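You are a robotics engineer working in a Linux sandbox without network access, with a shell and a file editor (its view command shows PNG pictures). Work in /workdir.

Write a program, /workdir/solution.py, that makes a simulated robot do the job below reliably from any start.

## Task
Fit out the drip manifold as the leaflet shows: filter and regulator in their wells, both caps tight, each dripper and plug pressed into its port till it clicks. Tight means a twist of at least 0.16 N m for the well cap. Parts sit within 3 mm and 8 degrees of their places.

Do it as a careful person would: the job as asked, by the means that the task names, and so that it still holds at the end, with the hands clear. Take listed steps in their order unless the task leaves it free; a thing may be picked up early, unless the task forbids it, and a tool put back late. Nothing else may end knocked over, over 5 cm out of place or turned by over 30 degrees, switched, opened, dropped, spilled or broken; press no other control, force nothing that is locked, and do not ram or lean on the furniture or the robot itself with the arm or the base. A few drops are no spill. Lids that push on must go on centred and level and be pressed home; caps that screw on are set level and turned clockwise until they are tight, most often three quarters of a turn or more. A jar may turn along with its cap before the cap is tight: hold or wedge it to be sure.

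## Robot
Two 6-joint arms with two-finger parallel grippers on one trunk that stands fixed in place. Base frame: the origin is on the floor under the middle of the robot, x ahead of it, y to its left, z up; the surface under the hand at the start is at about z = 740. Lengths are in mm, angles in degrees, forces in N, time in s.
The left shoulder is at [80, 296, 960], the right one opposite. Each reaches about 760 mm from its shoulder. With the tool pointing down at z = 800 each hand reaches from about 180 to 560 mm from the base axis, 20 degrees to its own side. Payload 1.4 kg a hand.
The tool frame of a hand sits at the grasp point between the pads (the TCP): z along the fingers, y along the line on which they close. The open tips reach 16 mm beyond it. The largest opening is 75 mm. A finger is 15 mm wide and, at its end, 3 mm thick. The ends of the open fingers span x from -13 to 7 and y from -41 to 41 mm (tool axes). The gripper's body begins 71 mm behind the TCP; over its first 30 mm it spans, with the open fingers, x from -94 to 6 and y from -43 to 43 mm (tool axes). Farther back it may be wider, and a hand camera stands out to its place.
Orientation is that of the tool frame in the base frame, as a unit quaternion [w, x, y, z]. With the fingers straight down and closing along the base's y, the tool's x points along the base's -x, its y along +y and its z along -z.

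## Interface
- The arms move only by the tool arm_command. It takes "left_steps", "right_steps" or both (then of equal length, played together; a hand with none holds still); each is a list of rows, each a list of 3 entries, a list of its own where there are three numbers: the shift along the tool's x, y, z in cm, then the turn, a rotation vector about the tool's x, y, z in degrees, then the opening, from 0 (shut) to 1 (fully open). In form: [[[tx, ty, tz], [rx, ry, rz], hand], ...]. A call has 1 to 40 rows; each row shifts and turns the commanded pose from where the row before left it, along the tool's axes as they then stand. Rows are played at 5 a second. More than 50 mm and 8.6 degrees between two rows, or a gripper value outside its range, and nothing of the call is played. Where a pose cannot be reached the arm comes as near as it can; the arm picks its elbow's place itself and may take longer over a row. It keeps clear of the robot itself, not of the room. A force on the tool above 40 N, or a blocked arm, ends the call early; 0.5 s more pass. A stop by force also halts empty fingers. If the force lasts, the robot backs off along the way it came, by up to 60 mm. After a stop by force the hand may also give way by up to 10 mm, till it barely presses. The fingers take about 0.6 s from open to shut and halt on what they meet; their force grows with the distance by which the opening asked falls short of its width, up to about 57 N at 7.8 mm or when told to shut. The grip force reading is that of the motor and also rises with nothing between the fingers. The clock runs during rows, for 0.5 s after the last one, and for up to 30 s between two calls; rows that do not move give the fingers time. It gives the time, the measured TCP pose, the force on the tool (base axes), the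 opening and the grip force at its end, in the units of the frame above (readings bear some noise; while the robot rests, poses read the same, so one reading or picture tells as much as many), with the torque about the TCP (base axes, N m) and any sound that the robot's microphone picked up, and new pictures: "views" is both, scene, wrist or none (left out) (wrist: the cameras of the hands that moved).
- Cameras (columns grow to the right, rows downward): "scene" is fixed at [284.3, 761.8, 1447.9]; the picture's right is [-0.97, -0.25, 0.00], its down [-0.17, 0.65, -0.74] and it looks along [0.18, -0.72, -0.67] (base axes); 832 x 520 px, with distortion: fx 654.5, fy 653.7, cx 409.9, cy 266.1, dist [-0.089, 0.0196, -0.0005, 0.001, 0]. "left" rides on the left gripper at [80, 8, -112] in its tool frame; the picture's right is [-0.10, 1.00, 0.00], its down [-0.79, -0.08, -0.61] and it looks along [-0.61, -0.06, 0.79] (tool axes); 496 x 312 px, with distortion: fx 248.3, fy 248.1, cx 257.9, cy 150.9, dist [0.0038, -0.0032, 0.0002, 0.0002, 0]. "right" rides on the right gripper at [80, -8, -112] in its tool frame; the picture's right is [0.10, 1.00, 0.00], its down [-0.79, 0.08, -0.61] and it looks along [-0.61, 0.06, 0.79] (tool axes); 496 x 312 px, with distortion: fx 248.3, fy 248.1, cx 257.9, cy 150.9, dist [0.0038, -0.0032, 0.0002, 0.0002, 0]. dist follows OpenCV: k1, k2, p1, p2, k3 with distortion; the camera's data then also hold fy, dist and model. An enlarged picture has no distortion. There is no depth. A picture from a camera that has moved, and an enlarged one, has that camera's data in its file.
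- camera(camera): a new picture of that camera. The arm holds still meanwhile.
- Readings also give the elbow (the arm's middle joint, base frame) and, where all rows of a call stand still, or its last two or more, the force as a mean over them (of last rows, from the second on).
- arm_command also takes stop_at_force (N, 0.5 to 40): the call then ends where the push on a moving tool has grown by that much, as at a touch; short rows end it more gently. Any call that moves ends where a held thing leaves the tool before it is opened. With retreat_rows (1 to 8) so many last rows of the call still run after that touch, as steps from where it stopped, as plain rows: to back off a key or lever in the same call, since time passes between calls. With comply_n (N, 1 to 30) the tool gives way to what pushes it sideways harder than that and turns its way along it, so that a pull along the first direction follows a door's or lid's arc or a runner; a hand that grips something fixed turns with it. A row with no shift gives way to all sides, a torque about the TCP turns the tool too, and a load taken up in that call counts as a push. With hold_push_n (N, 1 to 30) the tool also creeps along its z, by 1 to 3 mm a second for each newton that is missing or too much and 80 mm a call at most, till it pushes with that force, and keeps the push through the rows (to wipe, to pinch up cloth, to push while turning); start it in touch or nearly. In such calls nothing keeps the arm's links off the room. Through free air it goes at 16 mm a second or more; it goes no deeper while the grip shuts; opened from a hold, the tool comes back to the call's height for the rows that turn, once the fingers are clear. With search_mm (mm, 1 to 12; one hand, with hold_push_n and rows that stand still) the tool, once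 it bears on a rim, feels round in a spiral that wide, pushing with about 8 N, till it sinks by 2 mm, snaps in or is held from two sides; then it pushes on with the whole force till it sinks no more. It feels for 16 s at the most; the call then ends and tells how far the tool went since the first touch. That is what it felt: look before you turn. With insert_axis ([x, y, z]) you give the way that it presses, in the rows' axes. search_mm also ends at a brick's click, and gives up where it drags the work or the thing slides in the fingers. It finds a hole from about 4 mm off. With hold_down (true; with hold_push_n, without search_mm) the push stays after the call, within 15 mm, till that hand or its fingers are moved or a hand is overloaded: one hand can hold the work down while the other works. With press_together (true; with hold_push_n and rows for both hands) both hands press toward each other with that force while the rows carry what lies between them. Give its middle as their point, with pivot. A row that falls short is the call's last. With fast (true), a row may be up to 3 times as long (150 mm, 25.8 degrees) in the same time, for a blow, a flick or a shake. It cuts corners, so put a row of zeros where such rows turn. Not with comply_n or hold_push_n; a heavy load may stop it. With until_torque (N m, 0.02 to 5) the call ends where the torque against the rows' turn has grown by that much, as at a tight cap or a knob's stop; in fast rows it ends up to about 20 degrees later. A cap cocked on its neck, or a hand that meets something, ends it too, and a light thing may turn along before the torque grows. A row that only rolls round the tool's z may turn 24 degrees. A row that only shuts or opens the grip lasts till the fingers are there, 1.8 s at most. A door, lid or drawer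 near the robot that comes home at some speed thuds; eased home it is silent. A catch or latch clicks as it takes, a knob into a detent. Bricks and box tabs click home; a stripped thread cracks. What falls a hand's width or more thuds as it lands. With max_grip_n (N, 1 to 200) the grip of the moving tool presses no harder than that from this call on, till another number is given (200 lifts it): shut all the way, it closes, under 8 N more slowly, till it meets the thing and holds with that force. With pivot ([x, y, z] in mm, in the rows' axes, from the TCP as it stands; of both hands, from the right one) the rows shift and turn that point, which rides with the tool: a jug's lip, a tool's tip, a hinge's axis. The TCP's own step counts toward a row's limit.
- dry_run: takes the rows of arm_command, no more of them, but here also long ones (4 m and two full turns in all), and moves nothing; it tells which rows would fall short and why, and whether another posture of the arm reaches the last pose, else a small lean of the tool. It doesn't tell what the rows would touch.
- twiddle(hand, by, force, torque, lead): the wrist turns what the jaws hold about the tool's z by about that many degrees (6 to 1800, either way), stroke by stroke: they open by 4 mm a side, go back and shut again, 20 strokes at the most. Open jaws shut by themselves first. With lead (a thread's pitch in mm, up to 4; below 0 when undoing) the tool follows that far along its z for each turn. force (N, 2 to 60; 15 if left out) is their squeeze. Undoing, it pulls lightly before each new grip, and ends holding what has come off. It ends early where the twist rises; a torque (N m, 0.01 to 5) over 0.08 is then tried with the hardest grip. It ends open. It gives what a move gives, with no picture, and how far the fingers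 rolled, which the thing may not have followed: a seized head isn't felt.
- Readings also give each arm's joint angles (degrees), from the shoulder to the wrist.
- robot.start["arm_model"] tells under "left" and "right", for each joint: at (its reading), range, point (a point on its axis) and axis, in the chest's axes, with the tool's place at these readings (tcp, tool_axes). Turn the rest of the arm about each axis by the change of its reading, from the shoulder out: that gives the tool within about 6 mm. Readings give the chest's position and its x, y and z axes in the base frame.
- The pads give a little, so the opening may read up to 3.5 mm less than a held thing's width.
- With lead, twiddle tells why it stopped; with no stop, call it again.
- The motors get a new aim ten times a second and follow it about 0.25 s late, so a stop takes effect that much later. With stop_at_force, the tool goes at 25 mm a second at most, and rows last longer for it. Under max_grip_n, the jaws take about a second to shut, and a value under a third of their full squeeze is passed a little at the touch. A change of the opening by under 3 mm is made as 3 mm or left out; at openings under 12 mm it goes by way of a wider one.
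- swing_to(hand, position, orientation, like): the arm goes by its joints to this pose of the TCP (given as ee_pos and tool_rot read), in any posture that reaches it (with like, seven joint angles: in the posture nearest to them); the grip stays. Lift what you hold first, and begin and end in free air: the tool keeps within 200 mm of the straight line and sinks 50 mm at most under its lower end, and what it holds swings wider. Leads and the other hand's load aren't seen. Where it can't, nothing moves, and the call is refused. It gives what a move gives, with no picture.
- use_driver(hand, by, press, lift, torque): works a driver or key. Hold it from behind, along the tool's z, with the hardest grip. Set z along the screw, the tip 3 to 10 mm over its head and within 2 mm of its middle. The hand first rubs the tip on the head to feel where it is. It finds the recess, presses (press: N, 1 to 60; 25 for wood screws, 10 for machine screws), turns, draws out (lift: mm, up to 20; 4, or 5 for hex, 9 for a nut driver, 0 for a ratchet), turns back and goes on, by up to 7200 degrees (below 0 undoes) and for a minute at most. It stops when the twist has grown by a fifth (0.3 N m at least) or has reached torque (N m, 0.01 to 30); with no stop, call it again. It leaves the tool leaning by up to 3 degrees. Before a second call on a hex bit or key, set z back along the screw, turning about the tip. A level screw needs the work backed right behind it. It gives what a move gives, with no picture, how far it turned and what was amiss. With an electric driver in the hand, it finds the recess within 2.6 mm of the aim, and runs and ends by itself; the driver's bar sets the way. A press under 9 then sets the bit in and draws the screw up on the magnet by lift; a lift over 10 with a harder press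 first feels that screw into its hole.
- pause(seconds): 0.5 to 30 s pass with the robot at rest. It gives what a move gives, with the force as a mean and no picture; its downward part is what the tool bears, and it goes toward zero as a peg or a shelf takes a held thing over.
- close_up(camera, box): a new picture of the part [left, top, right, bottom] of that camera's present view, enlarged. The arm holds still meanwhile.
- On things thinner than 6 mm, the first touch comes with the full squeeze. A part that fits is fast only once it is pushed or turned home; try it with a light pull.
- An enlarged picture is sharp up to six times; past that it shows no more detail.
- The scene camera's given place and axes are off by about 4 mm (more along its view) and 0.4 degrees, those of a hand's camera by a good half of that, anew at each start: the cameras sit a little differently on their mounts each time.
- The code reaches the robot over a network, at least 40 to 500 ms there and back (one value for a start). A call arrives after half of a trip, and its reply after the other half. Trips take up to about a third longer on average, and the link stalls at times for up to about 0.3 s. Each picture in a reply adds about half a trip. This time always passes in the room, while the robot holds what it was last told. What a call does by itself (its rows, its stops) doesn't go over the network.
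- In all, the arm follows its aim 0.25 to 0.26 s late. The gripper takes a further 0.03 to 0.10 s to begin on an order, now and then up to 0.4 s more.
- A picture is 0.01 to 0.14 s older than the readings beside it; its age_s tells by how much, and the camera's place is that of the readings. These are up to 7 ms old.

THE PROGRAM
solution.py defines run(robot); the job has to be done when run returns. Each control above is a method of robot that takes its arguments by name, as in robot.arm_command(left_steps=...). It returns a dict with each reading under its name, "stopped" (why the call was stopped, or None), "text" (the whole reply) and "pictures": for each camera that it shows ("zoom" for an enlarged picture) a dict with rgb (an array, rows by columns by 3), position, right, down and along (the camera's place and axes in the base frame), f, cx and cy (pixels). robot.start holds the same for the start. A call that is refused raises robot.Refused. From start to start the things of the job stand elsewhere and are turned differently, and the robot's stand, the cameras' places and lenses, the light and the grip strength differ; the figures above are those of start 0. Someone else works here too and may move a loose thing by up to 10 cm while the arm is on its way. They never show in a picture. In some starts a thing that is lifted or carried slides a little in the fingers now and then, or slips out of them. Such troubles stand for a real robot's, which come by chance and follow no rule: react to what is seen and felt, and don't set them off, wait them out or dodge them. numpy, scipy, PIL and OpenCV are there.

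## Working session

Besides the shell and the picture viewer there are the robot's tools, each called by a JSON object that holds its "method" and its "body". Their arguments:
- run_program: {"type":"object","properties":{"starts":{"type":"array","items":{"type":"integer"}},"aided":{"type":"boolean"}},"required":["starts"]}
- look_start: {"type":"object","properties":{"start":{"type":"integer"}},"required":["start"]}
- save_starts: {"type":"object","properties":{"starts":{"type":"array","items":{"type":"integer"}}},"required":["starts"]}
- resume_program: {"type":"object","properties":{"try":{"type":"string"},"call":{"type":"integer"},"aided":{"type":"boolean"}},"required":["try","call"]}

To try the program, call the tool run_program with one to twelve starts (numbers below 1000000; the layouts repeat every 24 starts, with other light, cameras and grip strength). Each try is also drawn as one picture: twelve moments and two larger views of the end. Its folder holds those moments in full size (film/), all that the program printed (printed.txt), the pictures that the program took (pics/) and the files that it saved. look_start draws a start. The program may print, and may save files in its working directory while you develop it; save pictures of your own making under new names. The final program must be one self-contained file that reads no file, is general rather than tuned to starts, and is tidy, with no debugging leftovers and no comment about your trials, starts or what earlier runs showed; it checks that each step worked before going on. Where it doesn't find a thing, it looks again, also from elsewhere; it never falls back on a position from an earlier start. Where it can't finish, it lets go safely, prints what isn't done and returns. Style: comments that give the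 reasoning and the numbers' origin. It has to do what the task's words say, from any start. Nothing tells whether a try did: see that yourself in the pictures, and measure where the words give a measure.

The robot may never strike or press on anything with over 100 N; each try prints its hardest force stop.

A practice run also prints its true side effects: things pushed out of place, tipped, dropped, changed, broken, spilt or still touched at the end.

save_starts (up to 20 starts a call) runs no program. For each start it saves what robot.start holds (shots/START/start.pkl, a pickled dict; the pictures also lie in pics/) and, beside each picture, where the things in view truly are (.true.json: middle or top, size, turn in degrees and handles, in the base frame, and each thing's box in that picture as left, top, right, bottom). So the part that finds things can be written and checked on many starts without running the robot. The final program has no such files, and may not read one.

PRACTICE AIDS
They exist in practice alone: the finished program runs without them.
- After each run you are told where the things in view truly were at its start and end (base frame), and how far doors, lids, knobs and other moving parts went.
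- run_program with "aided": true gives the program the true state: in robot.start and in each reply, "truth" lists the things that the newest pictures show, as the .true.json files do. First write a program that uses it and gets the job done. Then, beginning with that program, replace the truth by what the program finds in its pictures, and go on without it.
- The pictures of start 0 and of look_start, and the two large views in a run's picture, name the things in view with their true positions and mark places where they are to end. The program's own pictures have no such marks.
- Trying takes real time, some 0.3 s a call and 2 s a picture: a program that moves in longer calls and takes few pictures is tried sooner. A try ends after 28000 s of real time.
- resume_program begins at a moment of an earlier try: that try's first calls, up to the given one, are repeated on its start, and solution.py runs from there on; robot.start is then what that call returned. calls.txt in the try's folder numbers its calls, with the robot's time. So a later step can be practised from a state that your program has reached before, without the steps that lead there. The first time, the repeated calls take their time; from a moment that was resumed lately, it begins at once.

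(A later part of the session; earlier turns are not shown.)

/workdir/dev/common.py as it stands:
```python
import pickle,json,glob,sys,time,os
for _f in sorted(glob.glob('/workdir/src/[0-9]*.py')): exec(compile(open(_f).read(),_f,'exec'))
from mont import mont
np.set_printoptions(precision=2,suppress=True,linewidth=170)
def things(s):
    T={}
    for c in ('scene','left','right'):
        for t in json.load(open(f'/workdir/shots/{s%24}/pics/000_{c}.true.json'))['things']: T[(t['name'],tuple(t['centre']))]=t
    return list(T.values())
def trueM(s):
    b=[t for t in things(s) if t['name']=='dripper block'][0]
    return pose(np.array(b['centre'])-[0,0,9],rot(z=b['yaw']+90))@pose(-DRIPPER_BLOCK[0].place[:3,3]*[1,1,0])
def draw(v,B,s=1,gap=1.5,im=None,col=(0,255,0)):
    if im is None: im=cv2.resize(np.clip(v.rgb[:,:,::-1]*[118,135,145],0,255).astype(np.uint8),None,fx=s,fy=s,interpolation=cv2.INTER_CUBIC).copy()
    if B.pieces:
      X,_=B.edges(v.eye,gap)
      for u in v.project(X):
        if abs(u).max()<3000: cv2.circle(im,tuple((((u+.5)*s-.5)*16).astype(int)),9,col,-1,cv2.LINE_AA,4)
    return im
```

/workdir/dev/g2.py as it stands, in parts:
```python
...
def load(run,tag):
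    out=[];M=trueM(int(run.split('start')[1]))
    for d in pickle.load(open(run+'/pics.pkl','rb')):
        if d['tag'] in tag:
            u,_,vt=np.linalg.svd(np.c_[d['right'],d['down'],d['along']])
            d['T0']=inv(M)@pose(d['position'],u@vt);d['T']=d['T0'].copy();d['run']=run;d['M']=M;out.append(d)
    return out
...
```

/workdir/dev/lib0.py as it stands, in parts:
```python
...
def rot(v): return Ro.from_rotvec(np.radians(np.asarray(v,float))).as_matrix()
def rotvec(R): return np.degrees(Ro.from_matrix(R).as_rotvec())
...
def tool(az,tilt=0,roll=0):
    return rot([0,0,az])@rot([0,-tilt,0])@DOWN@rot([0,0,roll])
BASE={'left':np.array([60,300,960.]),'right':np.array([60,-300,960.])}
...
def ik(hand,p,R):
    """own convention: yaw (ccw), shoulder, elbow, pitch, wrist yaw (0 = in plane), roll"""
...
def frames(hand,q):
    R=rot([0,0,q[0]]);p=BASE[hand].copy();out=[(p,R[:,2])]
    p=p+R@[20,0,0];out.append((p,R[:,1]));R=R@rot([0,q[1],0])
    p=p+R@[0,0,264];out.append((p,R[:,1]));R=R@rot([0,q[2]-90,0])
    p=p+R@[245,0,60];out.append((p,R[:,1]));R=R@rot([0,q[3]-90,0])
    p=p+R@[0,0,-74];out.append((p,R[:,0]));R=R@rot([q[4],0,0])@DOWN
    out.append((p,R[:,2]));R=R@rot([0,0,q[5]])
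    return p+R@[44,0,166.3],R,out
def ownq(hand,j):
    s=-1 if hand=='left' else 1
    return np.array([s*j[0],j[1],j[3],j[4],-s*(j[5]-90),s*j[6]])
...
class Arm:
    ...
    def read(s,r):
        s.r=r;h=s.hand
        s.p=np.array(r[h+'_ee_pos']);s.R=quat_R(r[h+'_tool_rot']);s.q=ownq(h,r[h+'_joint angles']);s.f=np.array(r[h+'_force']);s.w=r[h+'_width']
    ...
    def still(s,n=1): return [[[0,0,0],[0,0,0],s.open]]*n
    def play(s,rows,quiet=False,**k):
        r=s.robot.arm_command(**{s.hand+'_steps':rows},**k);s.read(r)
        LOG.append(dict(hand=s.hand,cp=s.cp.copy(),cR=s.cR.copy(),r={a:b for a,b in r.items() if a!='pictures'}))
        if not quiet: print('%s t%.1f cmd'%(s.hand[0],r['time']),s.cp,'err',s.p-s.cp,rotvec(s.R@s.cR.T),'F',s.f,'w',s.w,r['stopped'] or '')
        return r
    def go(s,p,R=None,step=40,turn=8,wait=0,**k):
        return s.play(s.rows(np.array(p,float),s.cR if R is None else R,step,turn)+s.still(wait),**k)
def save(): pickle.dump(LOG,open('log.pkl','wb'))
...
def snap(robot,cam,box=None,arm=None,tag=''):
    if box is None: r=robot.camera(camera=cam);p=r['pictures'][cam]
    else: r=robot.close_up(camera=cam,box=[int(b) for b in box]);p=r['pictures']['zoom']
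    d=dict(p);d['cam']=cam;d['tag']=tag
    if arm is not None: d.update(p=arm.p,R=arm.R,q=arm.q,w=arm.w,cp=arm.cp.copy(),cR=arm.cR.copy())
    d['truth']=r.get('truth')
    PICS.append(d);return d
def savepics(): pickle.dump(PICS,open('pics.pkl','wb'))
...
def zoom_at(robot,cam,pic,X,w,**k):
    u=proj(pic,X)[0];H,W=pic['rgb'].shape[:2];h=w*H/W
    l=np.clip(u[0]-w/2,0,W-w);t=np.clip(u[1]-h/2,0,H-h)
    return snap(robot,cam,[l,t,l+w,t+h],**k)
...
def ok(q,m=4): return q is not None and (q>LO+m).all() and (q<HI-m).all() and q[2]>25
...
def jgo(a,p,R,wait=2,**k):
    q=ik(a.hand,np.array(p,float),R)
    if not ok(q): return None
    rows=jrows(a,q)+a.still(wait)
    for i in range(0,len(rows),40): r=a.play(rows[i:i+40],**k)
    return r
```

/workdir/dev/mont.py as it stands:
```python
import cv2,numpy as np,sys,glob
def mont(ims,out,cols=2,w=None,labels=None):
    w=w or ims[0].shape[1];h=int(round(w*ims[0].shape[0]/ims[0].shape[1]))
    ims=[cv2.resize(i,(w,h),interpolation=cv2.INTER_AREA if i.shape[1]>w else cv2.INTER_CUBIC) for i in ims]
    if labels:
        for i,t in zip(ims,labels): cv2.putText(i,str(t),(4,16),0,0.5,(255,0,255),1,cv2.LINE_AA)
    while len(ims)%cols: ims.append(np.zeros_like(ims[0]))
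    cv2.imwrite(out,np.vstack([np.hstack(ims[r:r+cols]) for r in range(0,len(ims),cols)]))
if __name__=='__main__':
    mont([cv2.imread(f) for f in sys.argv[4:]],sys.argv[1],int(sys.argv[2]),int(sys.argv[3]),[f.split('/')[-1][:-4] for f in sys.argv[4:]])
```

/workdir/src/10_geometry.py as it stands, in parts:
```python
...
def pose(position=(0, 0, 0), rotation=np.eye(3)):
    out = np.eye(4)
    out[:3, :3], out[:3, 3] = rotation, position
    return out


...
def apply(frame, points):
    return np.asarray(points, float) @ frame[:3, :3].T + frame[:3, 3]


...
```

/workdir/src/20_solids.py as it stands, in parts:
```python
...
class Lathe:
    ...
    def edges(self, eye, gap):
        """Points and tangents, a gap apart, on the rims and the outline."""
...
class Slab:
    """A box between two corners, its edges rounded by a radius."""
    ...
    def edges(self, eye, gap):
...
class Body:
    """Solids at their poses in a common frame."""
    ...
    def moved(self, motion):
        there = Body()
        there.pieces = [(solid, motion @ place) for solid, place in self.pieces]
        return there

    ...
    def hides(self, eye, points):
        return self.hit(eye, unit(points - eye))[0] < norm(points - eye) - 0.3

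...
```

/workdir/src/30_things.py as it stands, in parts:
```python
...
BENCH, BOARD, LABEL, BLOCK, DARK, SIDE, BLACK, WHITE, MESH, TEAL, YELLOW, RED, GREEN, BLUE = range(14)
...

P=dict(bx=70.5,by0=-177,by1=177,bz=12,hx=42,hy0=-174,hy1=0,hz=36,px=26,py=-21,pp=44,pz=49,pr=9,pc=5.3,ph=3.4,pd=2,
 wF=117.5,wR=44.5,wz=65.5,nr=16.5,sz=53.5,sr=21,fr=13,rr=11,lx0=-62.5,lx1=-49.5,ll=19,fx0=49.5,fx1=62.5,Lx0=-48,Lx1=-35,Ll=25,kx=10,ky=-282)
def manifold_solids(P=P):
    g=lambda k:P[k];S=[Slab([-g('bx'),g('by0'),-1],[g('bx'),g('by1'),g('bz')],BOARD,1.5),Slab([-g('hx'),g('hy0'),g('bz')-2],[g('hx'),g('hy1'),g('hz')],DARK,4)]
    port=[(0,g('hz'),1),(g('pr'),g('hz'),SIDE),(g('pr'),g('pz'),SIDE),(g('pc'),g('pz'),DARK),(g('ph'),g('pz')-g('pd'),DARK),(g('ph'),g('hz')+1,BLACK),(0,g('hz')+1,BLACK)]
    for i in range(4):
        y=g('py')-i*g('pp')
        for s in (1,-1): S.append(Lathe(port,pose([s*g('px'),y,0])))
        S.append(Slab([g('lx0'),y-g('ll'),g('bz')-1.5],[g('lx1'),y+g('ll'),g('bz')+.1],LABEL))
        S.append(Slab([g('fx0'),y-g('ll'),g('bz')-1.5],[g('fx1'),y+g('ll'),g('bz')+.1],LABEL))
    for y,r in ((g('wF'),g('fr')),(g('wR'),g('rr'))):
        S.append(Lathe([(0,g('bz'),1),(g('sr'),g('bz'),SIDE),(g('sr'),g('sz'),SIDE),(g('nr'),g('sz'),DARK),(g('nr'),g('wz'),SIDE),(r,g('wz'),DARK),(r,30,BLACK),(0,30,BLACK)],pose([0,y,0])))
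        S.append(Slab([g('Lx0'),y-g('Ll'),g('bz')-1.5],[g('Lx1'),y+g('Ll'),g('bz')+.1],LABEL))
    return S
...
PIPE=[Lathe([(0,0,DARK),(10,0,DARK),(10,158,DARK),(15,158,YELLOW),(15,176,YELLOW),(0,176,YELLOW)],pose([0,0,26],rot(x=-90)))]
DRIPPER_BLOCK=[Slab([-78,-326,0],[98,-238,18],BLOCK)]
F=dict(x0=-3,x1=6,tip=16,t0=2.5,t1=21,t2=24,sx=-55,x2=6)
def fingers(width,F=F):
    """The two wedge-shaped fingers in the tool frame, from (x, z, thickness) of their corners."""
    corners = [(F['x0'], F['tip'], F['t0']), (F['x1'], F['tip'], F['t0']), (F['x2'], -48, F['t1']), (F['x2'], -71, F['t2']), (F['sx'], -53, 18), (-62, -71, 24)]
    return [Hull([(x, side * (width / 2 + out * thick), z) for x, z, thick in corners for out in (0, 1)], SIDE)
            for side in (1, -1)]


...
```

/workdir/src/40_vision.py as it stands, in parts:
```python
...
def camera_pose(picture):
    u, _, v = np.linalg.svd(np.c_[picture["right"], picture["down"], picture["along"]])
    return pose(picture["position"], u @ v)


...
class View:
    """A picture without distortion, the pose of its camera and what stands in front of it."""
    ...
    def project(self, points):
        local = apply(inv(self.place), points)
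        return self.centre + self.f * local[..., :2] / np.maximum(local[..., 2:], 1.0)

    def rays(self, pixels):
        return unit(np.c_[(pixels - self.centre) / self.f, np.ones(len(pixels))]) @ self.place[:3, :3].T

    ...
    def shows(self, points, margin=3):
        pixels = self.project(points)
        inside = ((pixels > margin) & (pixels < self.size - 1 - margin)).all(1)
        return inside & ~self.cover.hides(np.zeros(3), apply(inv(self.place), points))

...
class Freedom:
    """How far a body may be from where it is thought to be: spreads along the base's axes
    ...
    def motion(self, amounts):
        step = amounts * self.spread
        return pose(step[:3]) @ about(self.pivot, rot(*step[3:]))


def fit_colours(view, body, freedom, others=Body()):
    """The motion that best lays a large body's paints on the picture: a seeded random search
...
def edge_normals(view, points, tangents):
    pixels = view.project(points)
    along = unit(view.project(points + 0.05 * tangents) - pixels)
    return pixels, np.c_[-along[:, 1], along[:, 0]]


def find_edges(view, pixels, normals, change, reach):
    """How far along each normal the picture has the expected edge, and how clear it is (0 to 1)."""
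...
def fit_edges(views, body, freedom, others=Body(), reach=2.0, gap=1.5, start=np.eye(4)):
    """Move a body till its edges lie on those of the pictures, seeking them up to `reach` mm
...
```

View /workdir/v/a.jpg

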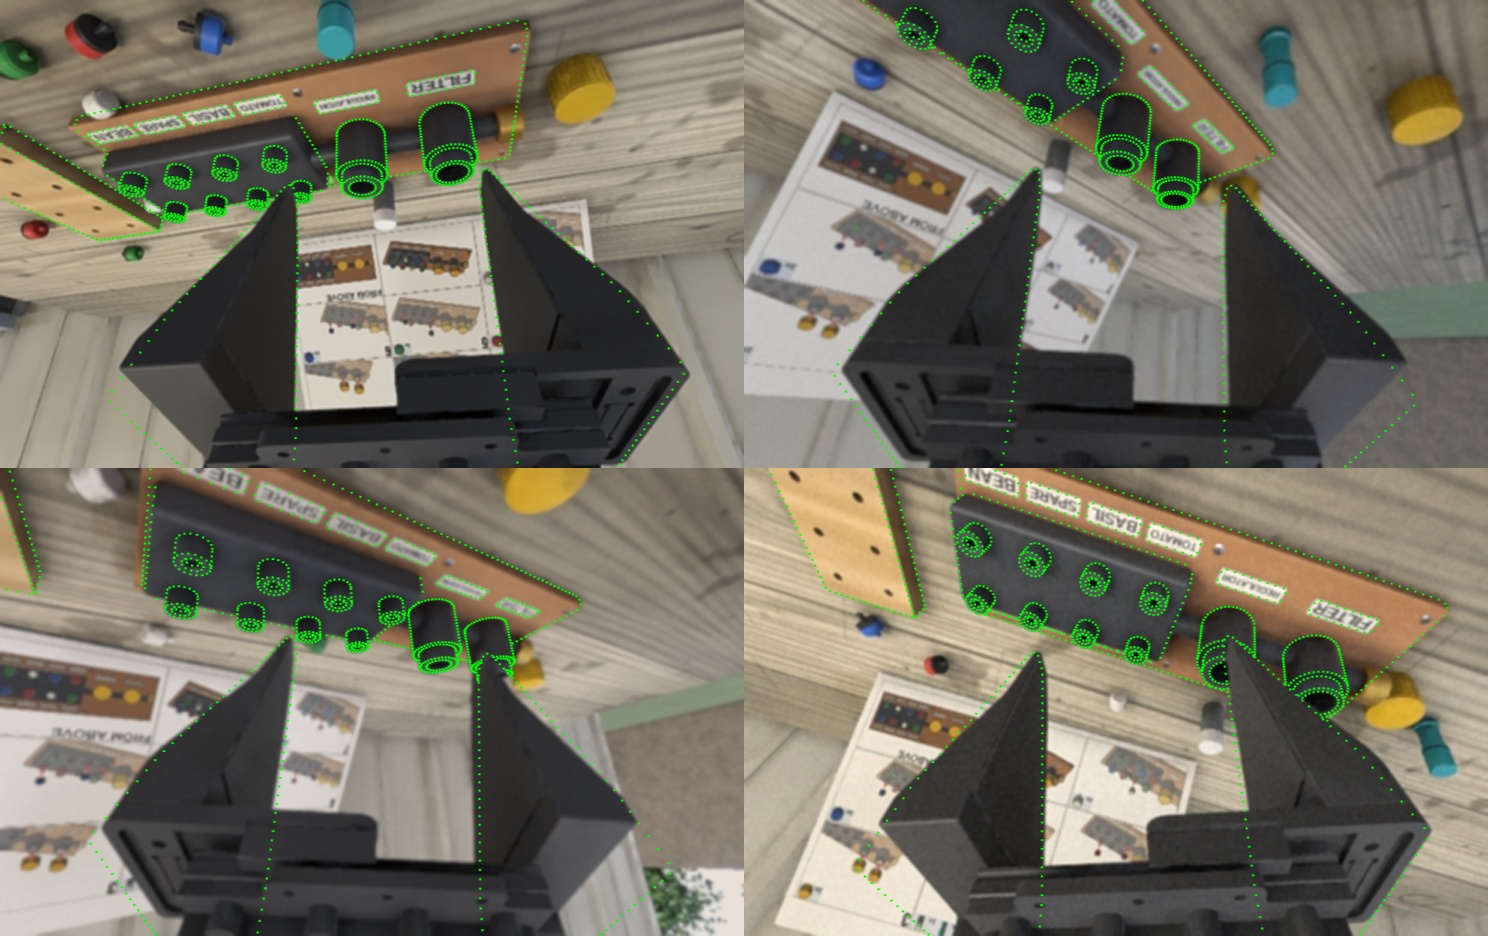

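```bash
cd /workdir
cat > dev/bundle.py <<'EOF'
from common import *
def alledges(B,eye,gap):
    P=[];T=[]
    for s,pl in B.pieces:
        p,t=s.edges(apply(inv(pl),eye),gap);P.append(apply(pl,p));T.append(t@pl[:3,:3].T)
    return np.vstack(P),np.vstack(T)
def bundle(items,P,model,Ls,free=None,psig=1.,gap=1.37,prior=np.full(6,.1)):
    """items: dicts v (View), g (group key), occ(place)->Body; places: group -> 4x4"""
    keys=list(P) if free is None else free;nk=len(keys)
    groups=sorted({d['g'] for d in items});N=nk+6*len(groups)
    for L in Ls:
        H=np.diag(np.r_[np.full(nk,1/psig**2),np.tile(prior,len(groups))]);g=np.zeros(N);rs=[]
        S=model(P);Ss=[model({**P,k:P[k]+1e-4}) for k in keys]
        for d in items:
            v=d['v'];B=Body(S,d['place']);O=d['occ'](d['place']) if 'occ' in d else Body();gp=gap*d.get('gap',1)
            X,T=alledges(B,v.eye,gp);m=v.shows(X);m[m]=~(B+O).hides(v.eye,X[m])
            if m.sum()<5:continue
            u,n=edge_normals(v,X[m],T[m]);W=B+O+v.cover.moved(v.place)
            a,b=(np.maximum(W.hit(v.eye,v.rays(u+s*n))[1],0) for s in(1.5,-1.5))
            off,c=find_edges(v,u,n,(PAINT_MEAN[a]-PAINT_MEAN[b])*EDGE_WEIGHTS,L)
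            w=c**2/(1+(off/(.4*L))**2)**2;J=np.zeros((len(u),nk+6))
            for i,s in enumerate(Ss):
                X2=alledges(Body(s,d['place']),v.eye,gp)[0]
                if len(X2)==len(X): J[:,i]=((v.project(X2[m])-u)*n).sum(1)/1e-4
            fr=Freedom(d['place'][:3,3],1,1)
            for i in range(6): J[:,nk+i]=((v.project(apply(fr.motion(np.eye(6)[i]*1e-3),X[m]))-u)*n).sum(1)/1e-3
            ix=np.r_[:nk,nk+6*groups.index(d['g'])+np.arange(6)]
            H[np.ix_(ix,ix)]+=J.T@(w[:,None]*J);g[ix]+=J.T@(w*off);rs.append(np.sqrt((w*off**2).sum()/max(w.sum(),1e-9)))
        x=np.linalg.solve(H,g)
        for i,k in enumerate(keys): P[k]+=x[i]*1.3
        for d in items: d['place']=Freedom(d['place'][:3,3],1,1).motion(1.3*x[nk+6*groups.index(d['g']):][:6])@d['place']
    print('%.3f'%np.mean(rs),{k:round(float(v),2) for k,v in P.items()})
    return P
EOF
cat > dev/g5.py <<'EOF'
from bundle import *
W=pickle.load(open('v/wman.pkl','rb'));items=[]
for i,d in enumerate(W):
    if d['tag']=='manz':
        for e in (W[i-1],d):
            v=View(e,e['C'],e['ref'],Body(fingers(e['w']-5)+fingers(e['w']+5)+GRIPPER_BODY,inv(e['C'])@e['tool']))
            items.append(dict(v=v,g='w%d'%i,place=d['m']@d['M'],occ=lambda p:Body(PIPE,p),gap=2 if e is not d else 1.3))
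for run,s,n in(('005_start0',0,4),('006_start12',12,4)):
    D=[d for d in pickle.load(open(f'runs/{run}/pics.pkl','rb')) if d['tag']=='sman'][:n];M=trueM(s)
    V=[View(d,camera_pose(d),np.array([149,140,118.]) if s==0 else np.array([142,129,107.])) for d in D]
    fr=Freedom(M[:3,3],8,.5);m=fit_colours(V[0],Body(MANIFOLD+PIPE+DRIPPER_BLOCK,M),fr);m,q=fit_edges(V,Body(MANIFOLD+DRIPPER_BLOCK,M),fr,Body(PIPE,M),start=m);print(q)
    items+=[dict(v=v,g=run,place=m@M,occ=lambda p:Body(PIPE,p)) for v in V]
model=lambda P:manifold_solids(P)+[Slab([P['kx']-88,P['ky']-44,P['kz']],[P['kx']+88,P['ky']+44,P['kz']+18],BLOCK)]
Q=dict(P,kz=0)
bundle(items,Q,model,[4,3,3,2,2,2,2,2],free=[k for k in Q if k not in('pp','py','bz')])
EOF
export OMP_NUM_THREADS=1 OPENBLAS_NUM_THREADS=1; time python3 dev/g5.py
```

```text
0.5971115537848606
0.49498700334199774
0.315 {'bx': 71.65, 'by0': -180.61, 'by1': 178.41, 'bz': 12.0, 'hx': 41.27, 'hy0': -174.33, 'hy1': 0.32, 'hz': 35.75, 'px': 26.01, 'py': -21.0, 'pp': 44.0, 'pz': 49.31, 'pr': 8.84, 'pc': 3.98, 'ph': 3.42, 'pd': 1.02, 'wF': 116.98, 'wR': 43.99, 'wz': 65.25, 'nr': 16.5, 'sz': 53.19, 'sr': 20.86, 'fr': 12.64, 'rr': 10.64, 'lx0': -62.51, 'lx1': -49.37, 'll': 19.08, 'fx0': 49.56, 'fx1': 62.63, 'Lx0': -48.5, 'Lx1': -35.33, 'Ll': 25.08, 'kx': 10.07, 'ky': -280.86, 'kz': -0.21}
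real	2m44.007s
user	2m43.588s
sys	0m0.348s
```

```bash
cd /workdir; python3 - <<'EOF'
import re
s=open('src/30_things.py').read()
a=s.index("P=dict(bx");b=s.index("def manifold_solids")
s=s[:a]+"""P=dict(bx=71.7,by0=-179.6,by1=179.5,bz=12,hx=41.3,hy0=-173.3,hy1=1.3,hz=35.8,px=26,py=-20,pp=44,pz=49.4,pr=8.85,pc=4.0,ph=3.4,pd=1,
 wF=118,wR=45,wz=65.3,nr=16.5,sz=53.2,sr=20.9,fr=12.65,rr=10.65,lx0=-62.6,lx1=-49.45,ll=19.05,fx0=49.45,fx1=62.6,Lx0=-48.55,Lx1=-35.4,Ll=25.05,kx=10,ky=-280)
"""+s[b:]
s=s.replace("Slab([-78,-326,0],[98,-238,18],BLOCK)","Slab([-78,-324,0],[98,-236,18],BLOCK)")
open('src/30_things.py','w').write(s)
EOF
export OMP_NUM_THREADS=1 OPENBLAS_NUM_THREADS=1; python3 dev/g4.py >/dev/null; cat > dev/g6.py <<'EOF'
from common import *
import lib0
from scipy.optimize import least_squares
W=pickle.load(open('v/wman.pkl','rb'))
def fkT(h,q): p,R,_=lib0.frames(h,q);return pose(p,R)
def grav(h,q):
    p,R,fr=lib0.frames(h,q);ms=[(1,1.3,(fr[1][0]+fr[2][0])/2),(2,1.,(fr[2][0]+fr[3][0])/2),(3,.45,(fr[3][0]+fr[4][0])/2),(4,.4,fr[4][0]),(5,.7,fr[4][0]+R[:,2]*70)]
    return np.array([sum(m*np.cross(c-fr[j][0],[0,0,-9.81e-3])@fr[j][1] for k,m,c in ms if k>=j) for j in range(6)])
for s in (0,5,12):
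  for h in ('left','right'):
    D=[d for d in W if d['s']==s and d['cam']==h and d['tag']=='man']
    for d in D: d['g']=grav(h,d['q']);d['dq']=np.clip((lib0.ik(h,d['cp'],d['cR'])-d['q'])/[.5,1.3,1,.9,.8,.8],-1,1)
    def res(x,mode,raw=False):
        r=[]
        for d in D:
            q=d['q']+x[:6]+(x[12:18]*d['g'] if mode>0 else 0)+(x[18:24]*d['dq'] if mode in(2,4) else 0)+(x[24:30]*np.tanh(d['g']/.03) if mode>=3 else 0)
            T=fkT(h,q)@inv(fkT(h,d['q']))@d['C']@pose(x[6:9],rot(*x[9:12]));Tm=inv(d['m'])@d['C']
            at=apply(inv(d['C']),d['p'])*1.6
            r.append(np.r_[(apply(Tm,at)-apply(T,at))/.7,rotvec(Tm@inv(T))/.2])
        if raw:return np.array(r)*[.7,.7,.7,.2,.2,.2]
        return np.r_[np.ravel(r),x[:6]/3,x[6:9]/2.5,x[9:12]/.3,x[12:]/.3]
    for mode in range(5):
        x=least_squares(res,np.zeros(30),args=(mode,)).x
        print(s,h,mode,'rms',res(x,mode,True).std(0),*([x[:6],x[6:12]] if mode==0 else [x[:6],x[6:12],'\n       g',x[12:18],'bl',x[18:24],'gs',x[24:]] if mode==4 else []))
EOF
python3 dev/g6.py
```

```text
0 left 0 rms [1.01 1.07 1.38 0.22 0.16 0.15] [-0.62 -0.6   1.53 -2.34  0.27  4.18] [-0.88  1.64  0.29 -0.2   0.27  0.3 ]
0 left 1 rms [1.   1.04 0.69 0.22 0.18 0.15]
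0 left 2 rms [0.72 0.54 0.45 0.18 0.16 0.07]
0 left 3 rms [0.98 1.03 0.68 0.22 0.17 0.15]
0 left 4 rms [0.72 0.55 0.46 0.18 0.16 0.07] [-0.63 -1.82  1.41 -2.16  0.3   4.13] [-0.78  0.62  0.91 -0.18  0.27  0.3 ] 
       g [ 0.    0.11  0.02  0.11 -0.08 -0.  ] bl [-0.26 -0.13 -0.14 -0.12 -0.18 -0.1 ] gs [ 0.   -0.02  0.01 -0.1  -0.02  0.  ]
0 right 0 rms [0.77 0.83 0.69 0.11 0.15 0.15] [ 0.4  -0.09  0.32 -0.35 -0.95 -0.03] [-1.36  1.27  0.8  -0.06  0.02  0.07]
0 right 1 rms [0.76 0.81 0.66 0.11 0.15 0.15]
0 right 2 rms [0.46 0.39 0.25 0.04 0.13 0.08]
0 right 3 rms [0.74 0.8  0.65 0.12 0.15 0.15]
0 right 4 rms [0.45 0.37 0.25 0.04 0.13 0.08] [ 0.43 -0.26  0.03 -0.33 -0.99 -0.02] [-1.35  1.18  0.02 -0.14  0.04  0.09] 
       g [-0.    0.03  0.01  0.1  -0.07  0.  ] bl [-0.24 -0.09 -0.04 -0.04 -0.09 -0.05] gs [-0.   -0.    0.   -0.    0.05  0.  ]
5 left 0 rms [0.84 1.62 1.45 0.15 0.16 0.1 ] [ 0.86  1.66 -1.3   2.34 -0.89  4.37] [-0.02  5.38 -3.03  0.02 -0.13 -0.03]
5 left 1 rms [0.72 1.3  1.05 0.21 0.18 0.1 ]
5 left 2 rms [0.58 1.18 0.54 0.19 0.18 0.07]
5 left 3 rms [0.73 1.3  1.05 0.21 0.18 0.1 ]
5 left 4 rms [0.58 1.18 0.53 0.19 0.18 0.07] [ 0.91  2.35 -4.55  2.65 -0.93  4.42] [-0.41  3.61 -2.73  0.   -0.1   0.01] 
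       g [-0.   -0.05  0.49  0.48 -0.31 -0.  ] bl [-0.16 -0.11 -0.   -0.06 -0.07 -0.09] gs [-0.    0.02 -0.05  0.03 -0.03  0.  ]
5 right 0 rms [0.85 1.03 1.34 0.21 0.18 0.16] [ 0.24 -0.82  1.65 -2.14 -0.05  1.51] [ 1.38  1.29 -6.17 -0.38  0.05 -0.  ]
5 right 1 rms [0.77 1.06 0.56 0.2  0.19 0.16]
5 right 2 rms [0.49 0.68 0.48 0.18 0.17 0.09]
5 right 3 rms [0.71 1.03 0.57 0.21 0.18 0.16]
5 right 4 rms [0.41 0.66 0.49 0.18 0.16 0.08] [ 0.2  -2.06  1.18 -1.98 -0.09  1.51] [ 1.44  0.16 -5.43 -0.42  0.06  0.02] 
       g [-0.    0.12  0.07  0.17  0.09  0.  ] bl [-0.26 -0.1  -0.12 -0.13 -0.11 -0.06] gs [ 0.   -0.02  0.01  0.07  0.14  0.  ]
12 left 0 rms [0.7  0.97 0.8  0.18 0.11 0.17] [-0.36 -0.21  0.91 -1.19  0.52  1.52] [-1.42  3.74 -1.72  0.26  0.08  0.15]
12 left 1 rms [0.71 0.94 0.64 0.17 0.13 0.17]
12 left 2 rms [0.44 0.39 0.31 0.12 0.11 0.07]
12 left 3 rms [0.7  0.92 0.63 0.17 0.13 0.17]
12 left 4 rms [0.43 0.39 0.31 0.12 0.11 0.07] [-0.28 -0.88  0.23 -1.07  0.53  1.49] [-1.44  2.4  -1.16  0.26  0.09  0.15] 
       g [-0.    0.06  0.09  0.25 -0.16  0.  ] bl [-0.29 -0.1  -0.07 -0.08 -0.15 -0.16] gs [ 0.   -0.01  0.    0.06  0.01  0.  ]
12 right 0 rms [0.82 0.72 0.8  0.16 0.17 0.15] [ 0.64  0.09  0.31 -0.67 -1.31  0.44] [ 4.68  2.16 -4.73 -0.05 -0.25 -0.38]
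12 right 1 rms [0.84 0.67 0.65 0.14 0.16 0.15]
12 right 2 rms [0.56 0.42 0.5  0.09 0.14 0.11]
12 right 3 rms [0.84 0.67 0.65 0.14 0.16 0.15]
12 right 4 rms [0.56 0.4  0.5  0.09 0.14 0.1 ] [ 0.67 -0.51  0.29 -0.62 -1.34  0.46] [ 4.63  1.52 -4.75 -0.11 -0.23 -0.36] 
       g [ 0.    0.06 -0.02  0.17  0.04  0.  ] bl [-0.22 -0.08 -0.09 -0.1  -0.13 -0.09] gs [-0.   -0.01  0.   -0.01  0.05  0.  ]
```

```bash
cd /workdir
cat > dev/k1.py <<'EOF'
from common import *
import lib0
def grav(h,q):
    p,R,fr=lib0.frames(h,q);ms=[(1,1.3,(fr[1][0]+fr[2][0])/2),(2,1.,(fr[2][0]+fr[3][0])/2),(3,.45,(fr[3][0]+fr[4][0])/2),(4,.4,fr[4][0]),(5,.7,fr[4][0]+R[:,2]*70)]
    return np.array([sum(m*np.cross(c-fr[j][0],[0,0,-9.81e-3])@fr[j][1] for k,m,c in ms if k>=j) for j in range(6)])
for s in (0,5,12):
  L=pickle.load(open(f'runs/006_start{s}/log.pkl','rb'))
  for h in('left','right'):
    A=[];B=[];Q=[];G=[]
    for l in L:
        if l['hand']!=h:continue
        r=l['r'];q=lib0.ownq(h,r[h+'_joint angles']);p,R,fr=lib0.frames(h,q)
        A.append(lib0.ik(h,l['cp'],l['cR'])-q);B.append([-(np.cross((p-o)/1000,r[h+'_force'])+r[h+'_moment'])@a for o,a in fr]);Q.append(q);G.append(grav(h,q))
    A=np.array(A);B=np.array(B);dQ=np.diff(Q,axis=0);G=np.array(G)
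    print(s,h,'Kp',(A*B).sum(0)/(A*A).sum(0)*57.3,'res',(B-A*(A*B).sum(0)/(A*A).sum(0)).std(0))
    for sg in(1,-1):print('   lag',sg,np.array([np.median(A[1:,j][sg*dQ[:,j]>2]) for j in range(6)]),'sd',np.array([np.std(A[1:,j][sg*dQ[:,j]>2]) for j in range(6)]),[np.polyfit(abs(G[1:,j][sg*dQ[:,j]>2]),A[1:,j][sg*dQ[:,j]>2],1) for j in(1,2)])
print(G.min(0),G.max(0))
EOF
python3 dev/k1.py
```

```text
0 left Kp [ 16.84 -34.05  94.5  -83.18   1.87   8.81] res [0.41 0.29 0.45 0.64 0.13 0.18]
   lag 1 [0.26 1.43 0.7  1.1  0.95 0.92] sd [0.17 0.18 0.15 0.2  0.18 0.09] [array([0.11, 0.4 ]), array([ 0.61, -2.46])]
   lag -1 [-0.24 -1.44 -1.61 -0.9  -0.98 -0.91] sd [0.14 0.33 0.22 0.17 0.15 0.16] [array([-0.18,  0.03]), array([ 0.74, -5.46])]
0 right Kp [ 30.37 -25.43  77.88 -58.32   2.04   2.38] res [0.46 0.55 0.99 1.28 0.16 0.16]
   lag 1 [0.31 1.77 0.63 1.13 1.01 1.04] sd [0.18 0.32 0.41 0.29 0.28 0.09] [array([0.11, 0.48]), array([-0.52,  3.28])]
   lag -1 [-0.26 -1.48 -1.59 -0.86 -1.   -0.9 ] sd [0.12 0.17 0.49 0.32 0.09 0.13] [array([-0.09, -0.71]), array([-0.22, -0.43])]
5 left Kp [ 14.35 -27.95  74.03 -56.39   0.28   8.41] res [0.32 0.63 1.22 1.42 0.1  0.19]
   lag 1 [0.41 1.56 0.44 1.06 0.96 0.88] sd [0.16 0.3  0.27 0.34 0.13 0.15] [array([0.13, 0.18]), array([ 0.7 , -3.19])]
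   lag -1 [-0.15 -1.5  -1.52 -0.72 -1.07 -0.69] sd [0.15 0.37 0.46 0.22 0.16 0.13] [array([-0.23,  0.6 ]), array([ 1.45, -9.42])]
5 right Kp [  1.96 -33.58 102.58 -82.88   1.17   6.52] res [0.33 0.26 0.57 0.99 0.1  0.19]
   lag 1 [0.15 1.31 1.02 0.94 0.87 0.66] sd [0.14 0.34 0.19 0.28 0.17 0.15] [array([ 0.18, -0.51]), array([ 0.73, -2.82])]
   lag -1 [-0.34 -1.78 -1.27 -0.83 -0.75 -0.83] sd [0.2  0.25 0.47 0.15 0.13 0.06] [array([-0.12, -0.69]), array([ 1.16, -7.42])]
12 left Kp [ -1.3  -26.59 101.12 -77.4    3.34   9.81] res [0.32 0.4  0.51 0.62 0.11 0.18]
   lag 1 [0.37 1.45 0.67 0.98 0.71 0.92] sd [0.12 0.11 0.18 0.23 0.15 0.07] [array([0.03, 1.14]), array([0.06, 0.33])]
   lag -1 [-0.07 -1.54 -1.39 -0.95 -0.85 -0.94] sd [0.12 0.35 0.18 0.19 0.11 0.14] [array([-0.16, -0.11]), array([-0.68,  2.1 ])]
12 right Kp [ 26.2  -28.31  98.47 -75.16   3.59   2.8 ] res [0.34 0.5  0.81 1.32 0.1  0.16]
   lag 1 [0.35 1.58 0.66 1.19 1.   1.  ] sd [0.23 0.33 0.25 0.44 0.22 0.18] [array([0.11, 0.4 ]), array([-0.31,  2.29])]
   lag -1 [-0.19 -1.72 -1.54 -0.81 -1.11 -0.9 ] sd [0.13 0.21 0.58 0.19 0.19 0.09] [array([-0.07, -1.08]), array([-0.74,  2.54])]
[ 0.    5.84  4.99 -0.04 -0.23 -0.  ] [ 0.   12.5   5.68  0.78  0.24  0.  ]
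```

```bash
cd /workdir; cat >> dev/lib0.py <<'EOF'
def quiet():
    import sys
    sys.stdout=open('out.txt','w',buffering=1)
def extra(r): return [x for x in r['text'].split('\n') if not x.startswith(('left_','right_','chest','time')) and 'joints allow' not in x]
EOF
cat > dev/e4.py <<'EOF'
def run(robot):
    quiet()
    A={h:Arm(robot,h) for h in ('left','right')}
    def park(h):
        s=1 if h=='left' else -1
        jgo(A[h],BASE[h]+rot([0,0,s*55])@[250,0,0],tool(s*55),quiet=True)
    park('left');park('right')
    rng=np.random.default_rng(0)
    for h in A:
        a=A[h]
        jgo(a,BASE[h]+[300,0,-90],tool(0),quiet=True)
        for o in (1,.6,.3,0):
            a.open=o;a.play(a.still(4),quiet=True)
            snap(robot,h,[100,60,400,249],arm=a,tag='fing')
        a.open=1
        for t in robot.start['truth']:
            X=np.array(t['centre'])
            if (X[1]>50)!=(h=='left') or 'block' in t['name']:continue
            n=0
            for k in range(3000):
                d=X-BASE[h];az=np.degrees(np.arctan2(d[1],d[0]))
                R=tool(az+rng.uniform(-80,80),rng.uniform(-30,35))
                look=R@rot([0,8,0])@[-.61,0,.79]
                p=X-look*rng.uniform(200,260)-R@[80,0,-112]
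                if p[2]<835 or p[0]>570: continue
                q=ik(h,p,R)
                if not ok(q): continue
                q0=ik(h,a.cp,a.cR)
                if min(frames(h,q0+(q-q0)*t)[0][2] for t in np.linspace(0,1,20))<834: continue
                jgo(a,p,R,quiet=True);n+=1
                d=snap(robot,h,[0,0,496,312],arm=a,tag='wide')
                zoom_at(robot,h,d,X,110 if t['size'][2]<32 else 150,arm=a,tag='part')['thing']=t
                if n==3:break
        park(h)
    a=A['right'];a.open=0
    for tilt in (0,35):
        jgo(a,[430,-380,850],tool(-10,tilt));a.go([430,-380,775],step=15,wait=2)
        for i in range(12):
            r=a.go(a.cp-[0,0,5],step=2.5,wait=2);print('      dq',ik('right',a.cp,a.cR)-a.q,r['right_moment'],extra(r))
            if a.f[2]>25 or r['stopped']:break
        a.go([430,-380,775],step=15,wait=2)
        r=a.go([430,-380,740],step=2.5,stop_at_force=6);print(extra(r),a.p);a.play(a.still(3));print(a.p)
        a.go(a.cp+[0,0,30],step=10,wait=2);print(a.p)
        def sync(p,R):
            w=Ro.from_matrix(R).as_quat();r=robot.swing_to(hand='right',position=list(p),orientation=[w[3],*w[:3]]);a.cp=np.array(p,float);a.cR=R;a.play(a.still(2))
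        sync([430,-380,790],tool(-10,tilt));a.go([430,-380,762],step=5,wait=2)
        r=a.play(a.still(15),hold_push_n=20,insert_axis=(a.cR.T@[0,0,-1]).tolist());print(extra(r),a.p);a.play(a.still(3));print(a.p)
        a.go(a.cp+[0,0,40],step=10,wait=2);print(a.p)
        sync([430,-380,850],tool(-10,tilt))
    save();savepics()
EOF
cat dev/lib0.py dev/e4.py > solution.py
```

```text
(no output)
```

{"method": "run_program", "body": {"starts": [0], "aided": true}}

```text
start 0: the program ran to its end; ended at 239 s after 180 calls; force stops 0; side effects: none; picture: runs/007_start0/film.png
truly, at the start (base frame, mm): mesh filter middle [575.0, 145.0, 767.0], turned -97.0 degrees; pressure regulator middle [356.0, 163.0, 767.0], turned 32.0 degrees; well cap middle [468.0, 322.0, 756.0], turned -89.0 degrees; well cap middle [294.0, 281.0, 756.0], turned -178.0 degrees; red dripper middle [347.0, 9.0, 751.0], turned -76.0 degrees; blue dripper middle [361.0, 77.0, 751.0], turned 53.0 degrees; blanking plug middle [398.0, -41.0, 749.0], turned -164.0 degrees; green dripper middle [349.0, -55.0, 751.0], turned 92.0 degrees; green dripper middle [640.0, -232.0, 751.0], turned 83.0 degrees; blanking plug middle [534.0, -101.0, 749.0], turned 73.0 degrees; red dripper middle [543.0, -279.0, 751.0], turned 90.0 degrees; blue dripper middle [623.0, -17.0, 751.0], turned -165.0 degrees; dripper block middle [490.0, -180.0, 749.0], turned -90.0 degrees
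truly, at the end (base frame, mm): mesh filter middle [575.0, 145.0, 767.0], turned -97.0 degrees; pressure regulator middle [356.0, 163.0, 767.0], turned 32.0 degrees; well cap middle [468.0, 322.0, 756.0], turned -89.0 degrees; well cap middle [294.0, 281.0, 756.0], turned -178.0 degrees; red dripper middle [347.0, 9.0, 751.0], turned -76.0 degrees; blue dripper middle [361.0, 77.0, 751.0], turned 53.0 degrees; blanking plug middle [398.0, -41.0, 749.0], turned -164.0 degrees; green dripper middle [349.0, -55.0, 751.0], turned 92.0 degrees; green dripper middle [640.0, -232.0, 751.0], turned 83.0 degrees; blanking plug middle [534.0, -101.0, 749.0], turned 73.0 degrees; red dripper middle [543.0, -279.0, 751.0], turned 90.0 degrees; blue dripper middle [623.0, -17.0, 751.0], turned -165.0 degrees; dripper block middle [490.0, -180.0, 749.0], turned -90.0 degrees
```

```bash
cd /workdir; cat $(ls -d runs/* | tail -1)/out.txt | cut -c1-300
```

```text
r t158.0 cmd [ 430. -380.  850.] err [-5.3  2.   4.6] [-0.05  0.69 -0.67] F [-5.6  2.   0.5] w 0.0 
r t160.1 cmd [ 430. -380.  775.] err [ 5.9 -0.6 10.7] [-0.43 -1.   -0.78] F [1.1 1.1 1.8] w 0.0 
r t161.5 cmd [ 430. -380.  770.] err [ 6.8 -0.6 11.9] [-0.45 -1.23 -0.67] F [-0.1  0.3  1.9] w 0.0 
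      dq [-0.07  1.09  1.3  -1.18  0.2  -0.87] [0.03, 0.05, -0.06] []
r t162.9 cmd [ 430. -380.  765.] err [ 6.6 -0.7 11.3] [-0.44 -1.11 -0.67] F [0.9 0.7 1.8] w 0.0 
      dq [-0.07  0.99  1.31 -1.3   0.2  -0.87] [0.01, 0.07, -0.03] []
r t164.3 cmd [ 430. -380.  760.] err [ 7.4 -0.7 11.8] [-0.45 -1.23 -0.67] F [0.8 0.9 2.9] w 0.0 
      dq [-0.07  1.1   1.4  -1.2   0.2  -0.87] [0.03, 0.07, -0.08] []
r t165.8 cmd [ 430. -380.  755.] err [ 7.5 -0.8 12.4] [-0.45 -1.23 -0.67] F [0.2 0.5 1.5] w 0.0 
      dq [-0.07  1.22  1.27 -1.29  0.2  -0.87] [-0.02, 0.05, -0.08] []
r t167.2 cmd [ 430. -380.  750.] err [ 7.3 -0.8 11.2] [-0.43 -1.   -0.67] F [0.5 0.  1.7] w 0.0 
      dq [-0.07  1.06  1.31 -1.17  0.2  -0.87] [0.01, 0.04, -0.05] []
r t168.6 cmd [ 430. -380.  745.] err [ 7.9 -1.1 12.1] [-0.44 -1.11 -0.78] F [0.  0.5 2. ] w 0.0 
      dq [-0.07  1.11  1.43 -1.34  0.2  -0.87] [-0.01, 0.04, -0.02] []
r t170.0 cmd [ 430. -380.  740.] err [ 8.2 -0.7 15.6] [-0.45 -1.23 -0.67] F [0.  0.  3.8] w 0.0 
      dq [-0.17  1.67  1.33 -1.71  0.2  -0.87] [0.04, 0.08, -0.04] []
r t171.4 cmd [ 430. -380.  735.] err [ 8.2 -0.9 20.4] [-0.45 -1.23 -0.67] F [-0.6  0.2  6.3] w 0.0 
      dq [-0.07  2.34  1.41 -2.36  0.2  -0.87] [0.01, 0.06, -0.08] []
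r t172.9 cmd [ 430. -380.  730.] err [ 8.1 -1.2 25.1] [-0.45 -1.23 -0.67] F [-1.5  0.3  9.1] w 0.0 
      dq [-0.07  2.93  1.47 -3.1   0.2  -0.77] [0.04, 0.11, -0.07] []
r t174.3 cmd [ 430. -380.  725.] err [ 8.  -1.4 29.6] [-0.45 -1.23 -0.67] F [-2.3  1.4 12.2] w 0.0 
      dq [-0.07  3.62  1.5  -3.83  0.2  -0.77] [0.06, 0.12, -0.04] []
r t175.7 cmd [ 430. -380.  720.] err [ 8.  -1.2 34.3] [-0.45 -1.23 -0.67] F [-2.7  0.6 13.5] w 0.0 
      dq [-0.07  4.23  1.52 -4.44  0.2  -0.77] [0.06, 0.1, -0.02] []
r t177.2 cmd [ 430. -380.  715.] err [ 8.  -1.2 39.1] [-0.45 -1.23 -0.67] F [-5.6  1.3 17.3] w 0.0 
      dq [-0.07  4.94  1.51 -5.15  0.2  -0.77] [0.05, 0.04, -0.05] []
r t179.0 cmd [ 430. -380.  775.] err [ -3.4   1.7 -11.5] [ 0.01  1.38 -0.55] F [ 2.5 -0.3 -2.6] w 0.0 
r t182.4 cmd [ 430. -380.  740.] err [ 7.3 -0.7 15.4] [-0.43 -1.   -0.67] F [-0.9  0.6  4.9] w 0.0 
[] [ 437.3 -380.7  755.4]
r t183.6 cmd [ 430. -380.  740.] err [ 7.3 -0.7 15.4] [-0.43 -1.   -0.67] F [-0.1  0.6  4.6] w 0.0 
[ 437.3 -380.7  755.4]
r t185.2 cmd [ 430. -380.  770.] err [ -1.4   1.1 -11.5] [-0.02  1.04 -0.67] F [ 4.3 -0.4 -2.5] w 0.0 
[ 428.6 -378.9  758.5]
r t187.1 cmd [ 430. -380.  790.] err [ -5.8   2.  -12. ] [ 0.13  1.48 -0.67] F [-0.5 -0.6 -1.2] w 0.0 
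r t189.4 cmd [ 430. -380.  762.] err [ 5.4 -0.4 11.1] [-0.43 -1.   -0.55] F [-0.6  0.4  3. ] w 0.0 
r t193.0 cmd [ 430. -380.  762.] err [ 5.1 -0.3 -8.3] [-0.28 -0.55 -0.55] F [-6.4  0.9 20.9] w 0.0 
[] [ 435.1 -380.3  753.7]
r t194.2 cmd [ 430. -380.  762.] err [ 5.1 -0.3 -8.3] [-0.28 -0.55 -0.55] F [-5.4  0.8 21.3] w 0.0 
[ 435.1 -380.3  753.7]
r t196.0 cmd [ 430. -380.  802.] err [  5.4  -0.6 -46.2] [-0.28 -0.55 -0.67] F [ 3.2 -0.4  5.2] w 0.0 
[ 435.4 -380.6  755.8]
r t198.0 cmd [ 430. -380.  850.] err [ 1.7  0.5 -1.2] [-0.26 -0.32 -0.67] F [-1.   0.8 -1. ] w 0.0 
r t201.2 cmd [ 430. -380.  850.] err [-1.8  1.6 -5.5] [-0.13  1.74 -0.56] F [ 5.6  0.6 -0.5] w 0.0 
r t203.2 cmd [ 430. -380.  775.] err [ 3.9 -0.5  6.5] [-0.49 -0.26 -0.73] F [0.7 0.4 2.5] w 0.0 
r t204.7 cmd [ 430. -380.  770.] err [ 5.4 -0.9  7.4] [-0.62 -0.5  -0.77] F [1.  0.8 2.9] w 0.0 
      dq [-0.41  0.8   1.03 -1.3   1.   -0.64] [-0.02, 0.1, -0.05] []
r t206.1 cmd [ 430. -380.  765.] err [ 4.9 -0.9  7.6] [-0.5  -0.41 -0.74] F [1.7 0.3 3. ] w 0.0 
      dq [-0.41  0.93  0.97 -1.28  1.   -0.64] [-0.02, 0.12, -0.08] []
r t207.6 cmd [ 430. -380.  760.] err [ 5.3 -1.   8.3] [-0.62 -0.5  -0.77] F [0.9 0.8 2.6] w 0.0 
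      dq [-0.41  1.08  1.   -1.45  1.   -0.64] [0.0, 0.11, -0.06] []
r t209.0 cmd [ 430. -380.  755.] err [ 4.9 -1.1  7.3] [-0.5  -0.41 -0.74] F [0.9 0.2 1.9] w 0.0 
      dq [-0.41  0.84  0.89 -1.31  1.   -0.64] [-0.06, 0.08, -0.08] []
r t210.5 cmd [ 430. -380.  750.] err [ 5.4 -0.9  8.4] [-0.5  -0.41 -0.74] F [0.1 0.9 2.7] w 0.0 
      dq [-0.41  1.12  0.97 -1.56  1.   -0.64] [-0.02, 0.11, -0.07] []
r t211.9 cmd [ 430. -380.  745.] err [ 4.5 -0.7 10.7] [-0.61 -0.4  -0.77] F [-1.   0.6  6.8] w 0.0 
      dq [-0.41  1.72  0.81 -2.    1.   -0.64] [0.04, 0.12, -0.05] []
r t213.4 cmd [ 430. -380.  740.] err [ 4.5 -0.9 15.2] [-0.5  -0.41 -0.74] F [-4.8  1.3 12.4] w 0.0 
      dq [-0.41  2.72  0.84 -2.93  1.   -0.64] [0.01, 0.09, -0.02] []
r t214.9 cmd [ 430. -380.  735.] err [ 4.7 -0.8 19.8] [-0.61 -0.4  -0.77] F [-8.4  2.8 18.5] w 0.0 
      dq [-0.41  3.74  0.84 -4.04  1.   -0.64] [0.06, 0.18, -0.01] []
r t216.3 cmd [ 430. -380.  730.] err [ 4.7 -0.9 24.4] [-0.62 -0.5  -0.77] F [-11.9   2.2  24.4] w 0.0 
      dq [-0.31  4.76  0.81 -4.94  1.   -0.64] [0.04, 0.19, -0.02] []
r t217.7 cmd [ 430. -380.  725.] err [ 4.8 -0.9 28.8] [-0.62 -0.5  -0.77] F [-14.3   4.   30.6] w 0.0 
      dq [-0.31  5.9   0.76 -6.03  1.   -0.64] [0.09, 0.25, -0.02] []
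r t219.6 cmd [ 430. -380.  775.] err [-0.8  0.2 -5.6] [-0.31  0.56 -0.7 ] F [ 1.6  0.5 -3.2] w 0.0 
r t223.0 cmd [ 430. -380.  740.] err [ 2.7 -0.3 16.1] [-0.47 -0.04 -0.74] F [0.  0.1 3.5] w 0.0 stopped in row 14 (right hand): the force on the tool changed by as much as was asked; the commanded pose now lies on the row's line, as far along as the tool got
["stopped in row 14 (right hand): the force on the tool changed by as much as was asked; the commanded pose now lies on the row's line, as far along as the tool got"] [ 432.7 -380.3  756.1]
r t224.2 cmd [ 430. -380.  740.] err [ 2.7 -0.5 16.2] [-0.36 -0.05 -0.7 ] F [-0.3  0.1  2.7] w 0.0 
[ 432.7 -380.5  756.2]
r t225.8 cmd [ 430. -380.  770.] err [-2.9  0.9  8.5] [-0.25  0.77 -0.82] F [ 1.1  0.9 -2.6] w 0.0 
[ 427.1 -379.1  778.5]
r t227.7 cmd [ 430. -380.  790.] err [ -5.4   1.3 -10. ] [-0.09  1.38 -0.78] F [ 0.8  1.6 -3.9] w 0.0 
r t229.9 cmd [ 430. -380.  762.] err [ 2.  -0.2  6. ] [-0.37 -0.16 -0.7 ] F [0.  1.5 3.1] w 0.0 
r t233.6 cmd [ 430. -380.  762.] err [ 1.8 -0.4 -7.3] [-0.44 -0.05 -0.85] F [-10.4   3.1  22.1] w 0.0 
[] [ 431.8 -380.4  754.7]
r t234.8 cmd [ 430. -380.  762.] err [ 1.8 -0.4 -7.3] [-0.44 -0.05 -0.85] F [-9.5  2.4 21.5] w 0.0 
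[ 431.8 -380.4  754.7]
r t236.6 cmd [ 430. -380.  802.] err [ -2.1   0.8 -31.5] [-0.19  0.66 -0.67] F [ 1.6 -0.8 -3.9] w 0.0 
[ 427.9 -379.2  770.5]
r t238.6 cmd [ 430. -380.  850.] err [ 1.3  0.1 -0.3] [-0.38 -0.27 -0.7 ] F [-0.9  0.5 -0.9] w 0.0 
```

```bash
cd /workdir
python3 -c "
import sys;sys.path.insert(0,'dev')
from common import *
D=[d for d in pickle.load(open('runs/007_start0/pics.pkl','rb')) if d['tag']=='part']
mont([d['rgb'][::-1,::-1,::-1].copy() for d in D],'v/a.jpg',6,290,list(range(len(D))))
"
```

```text
(no output)
```

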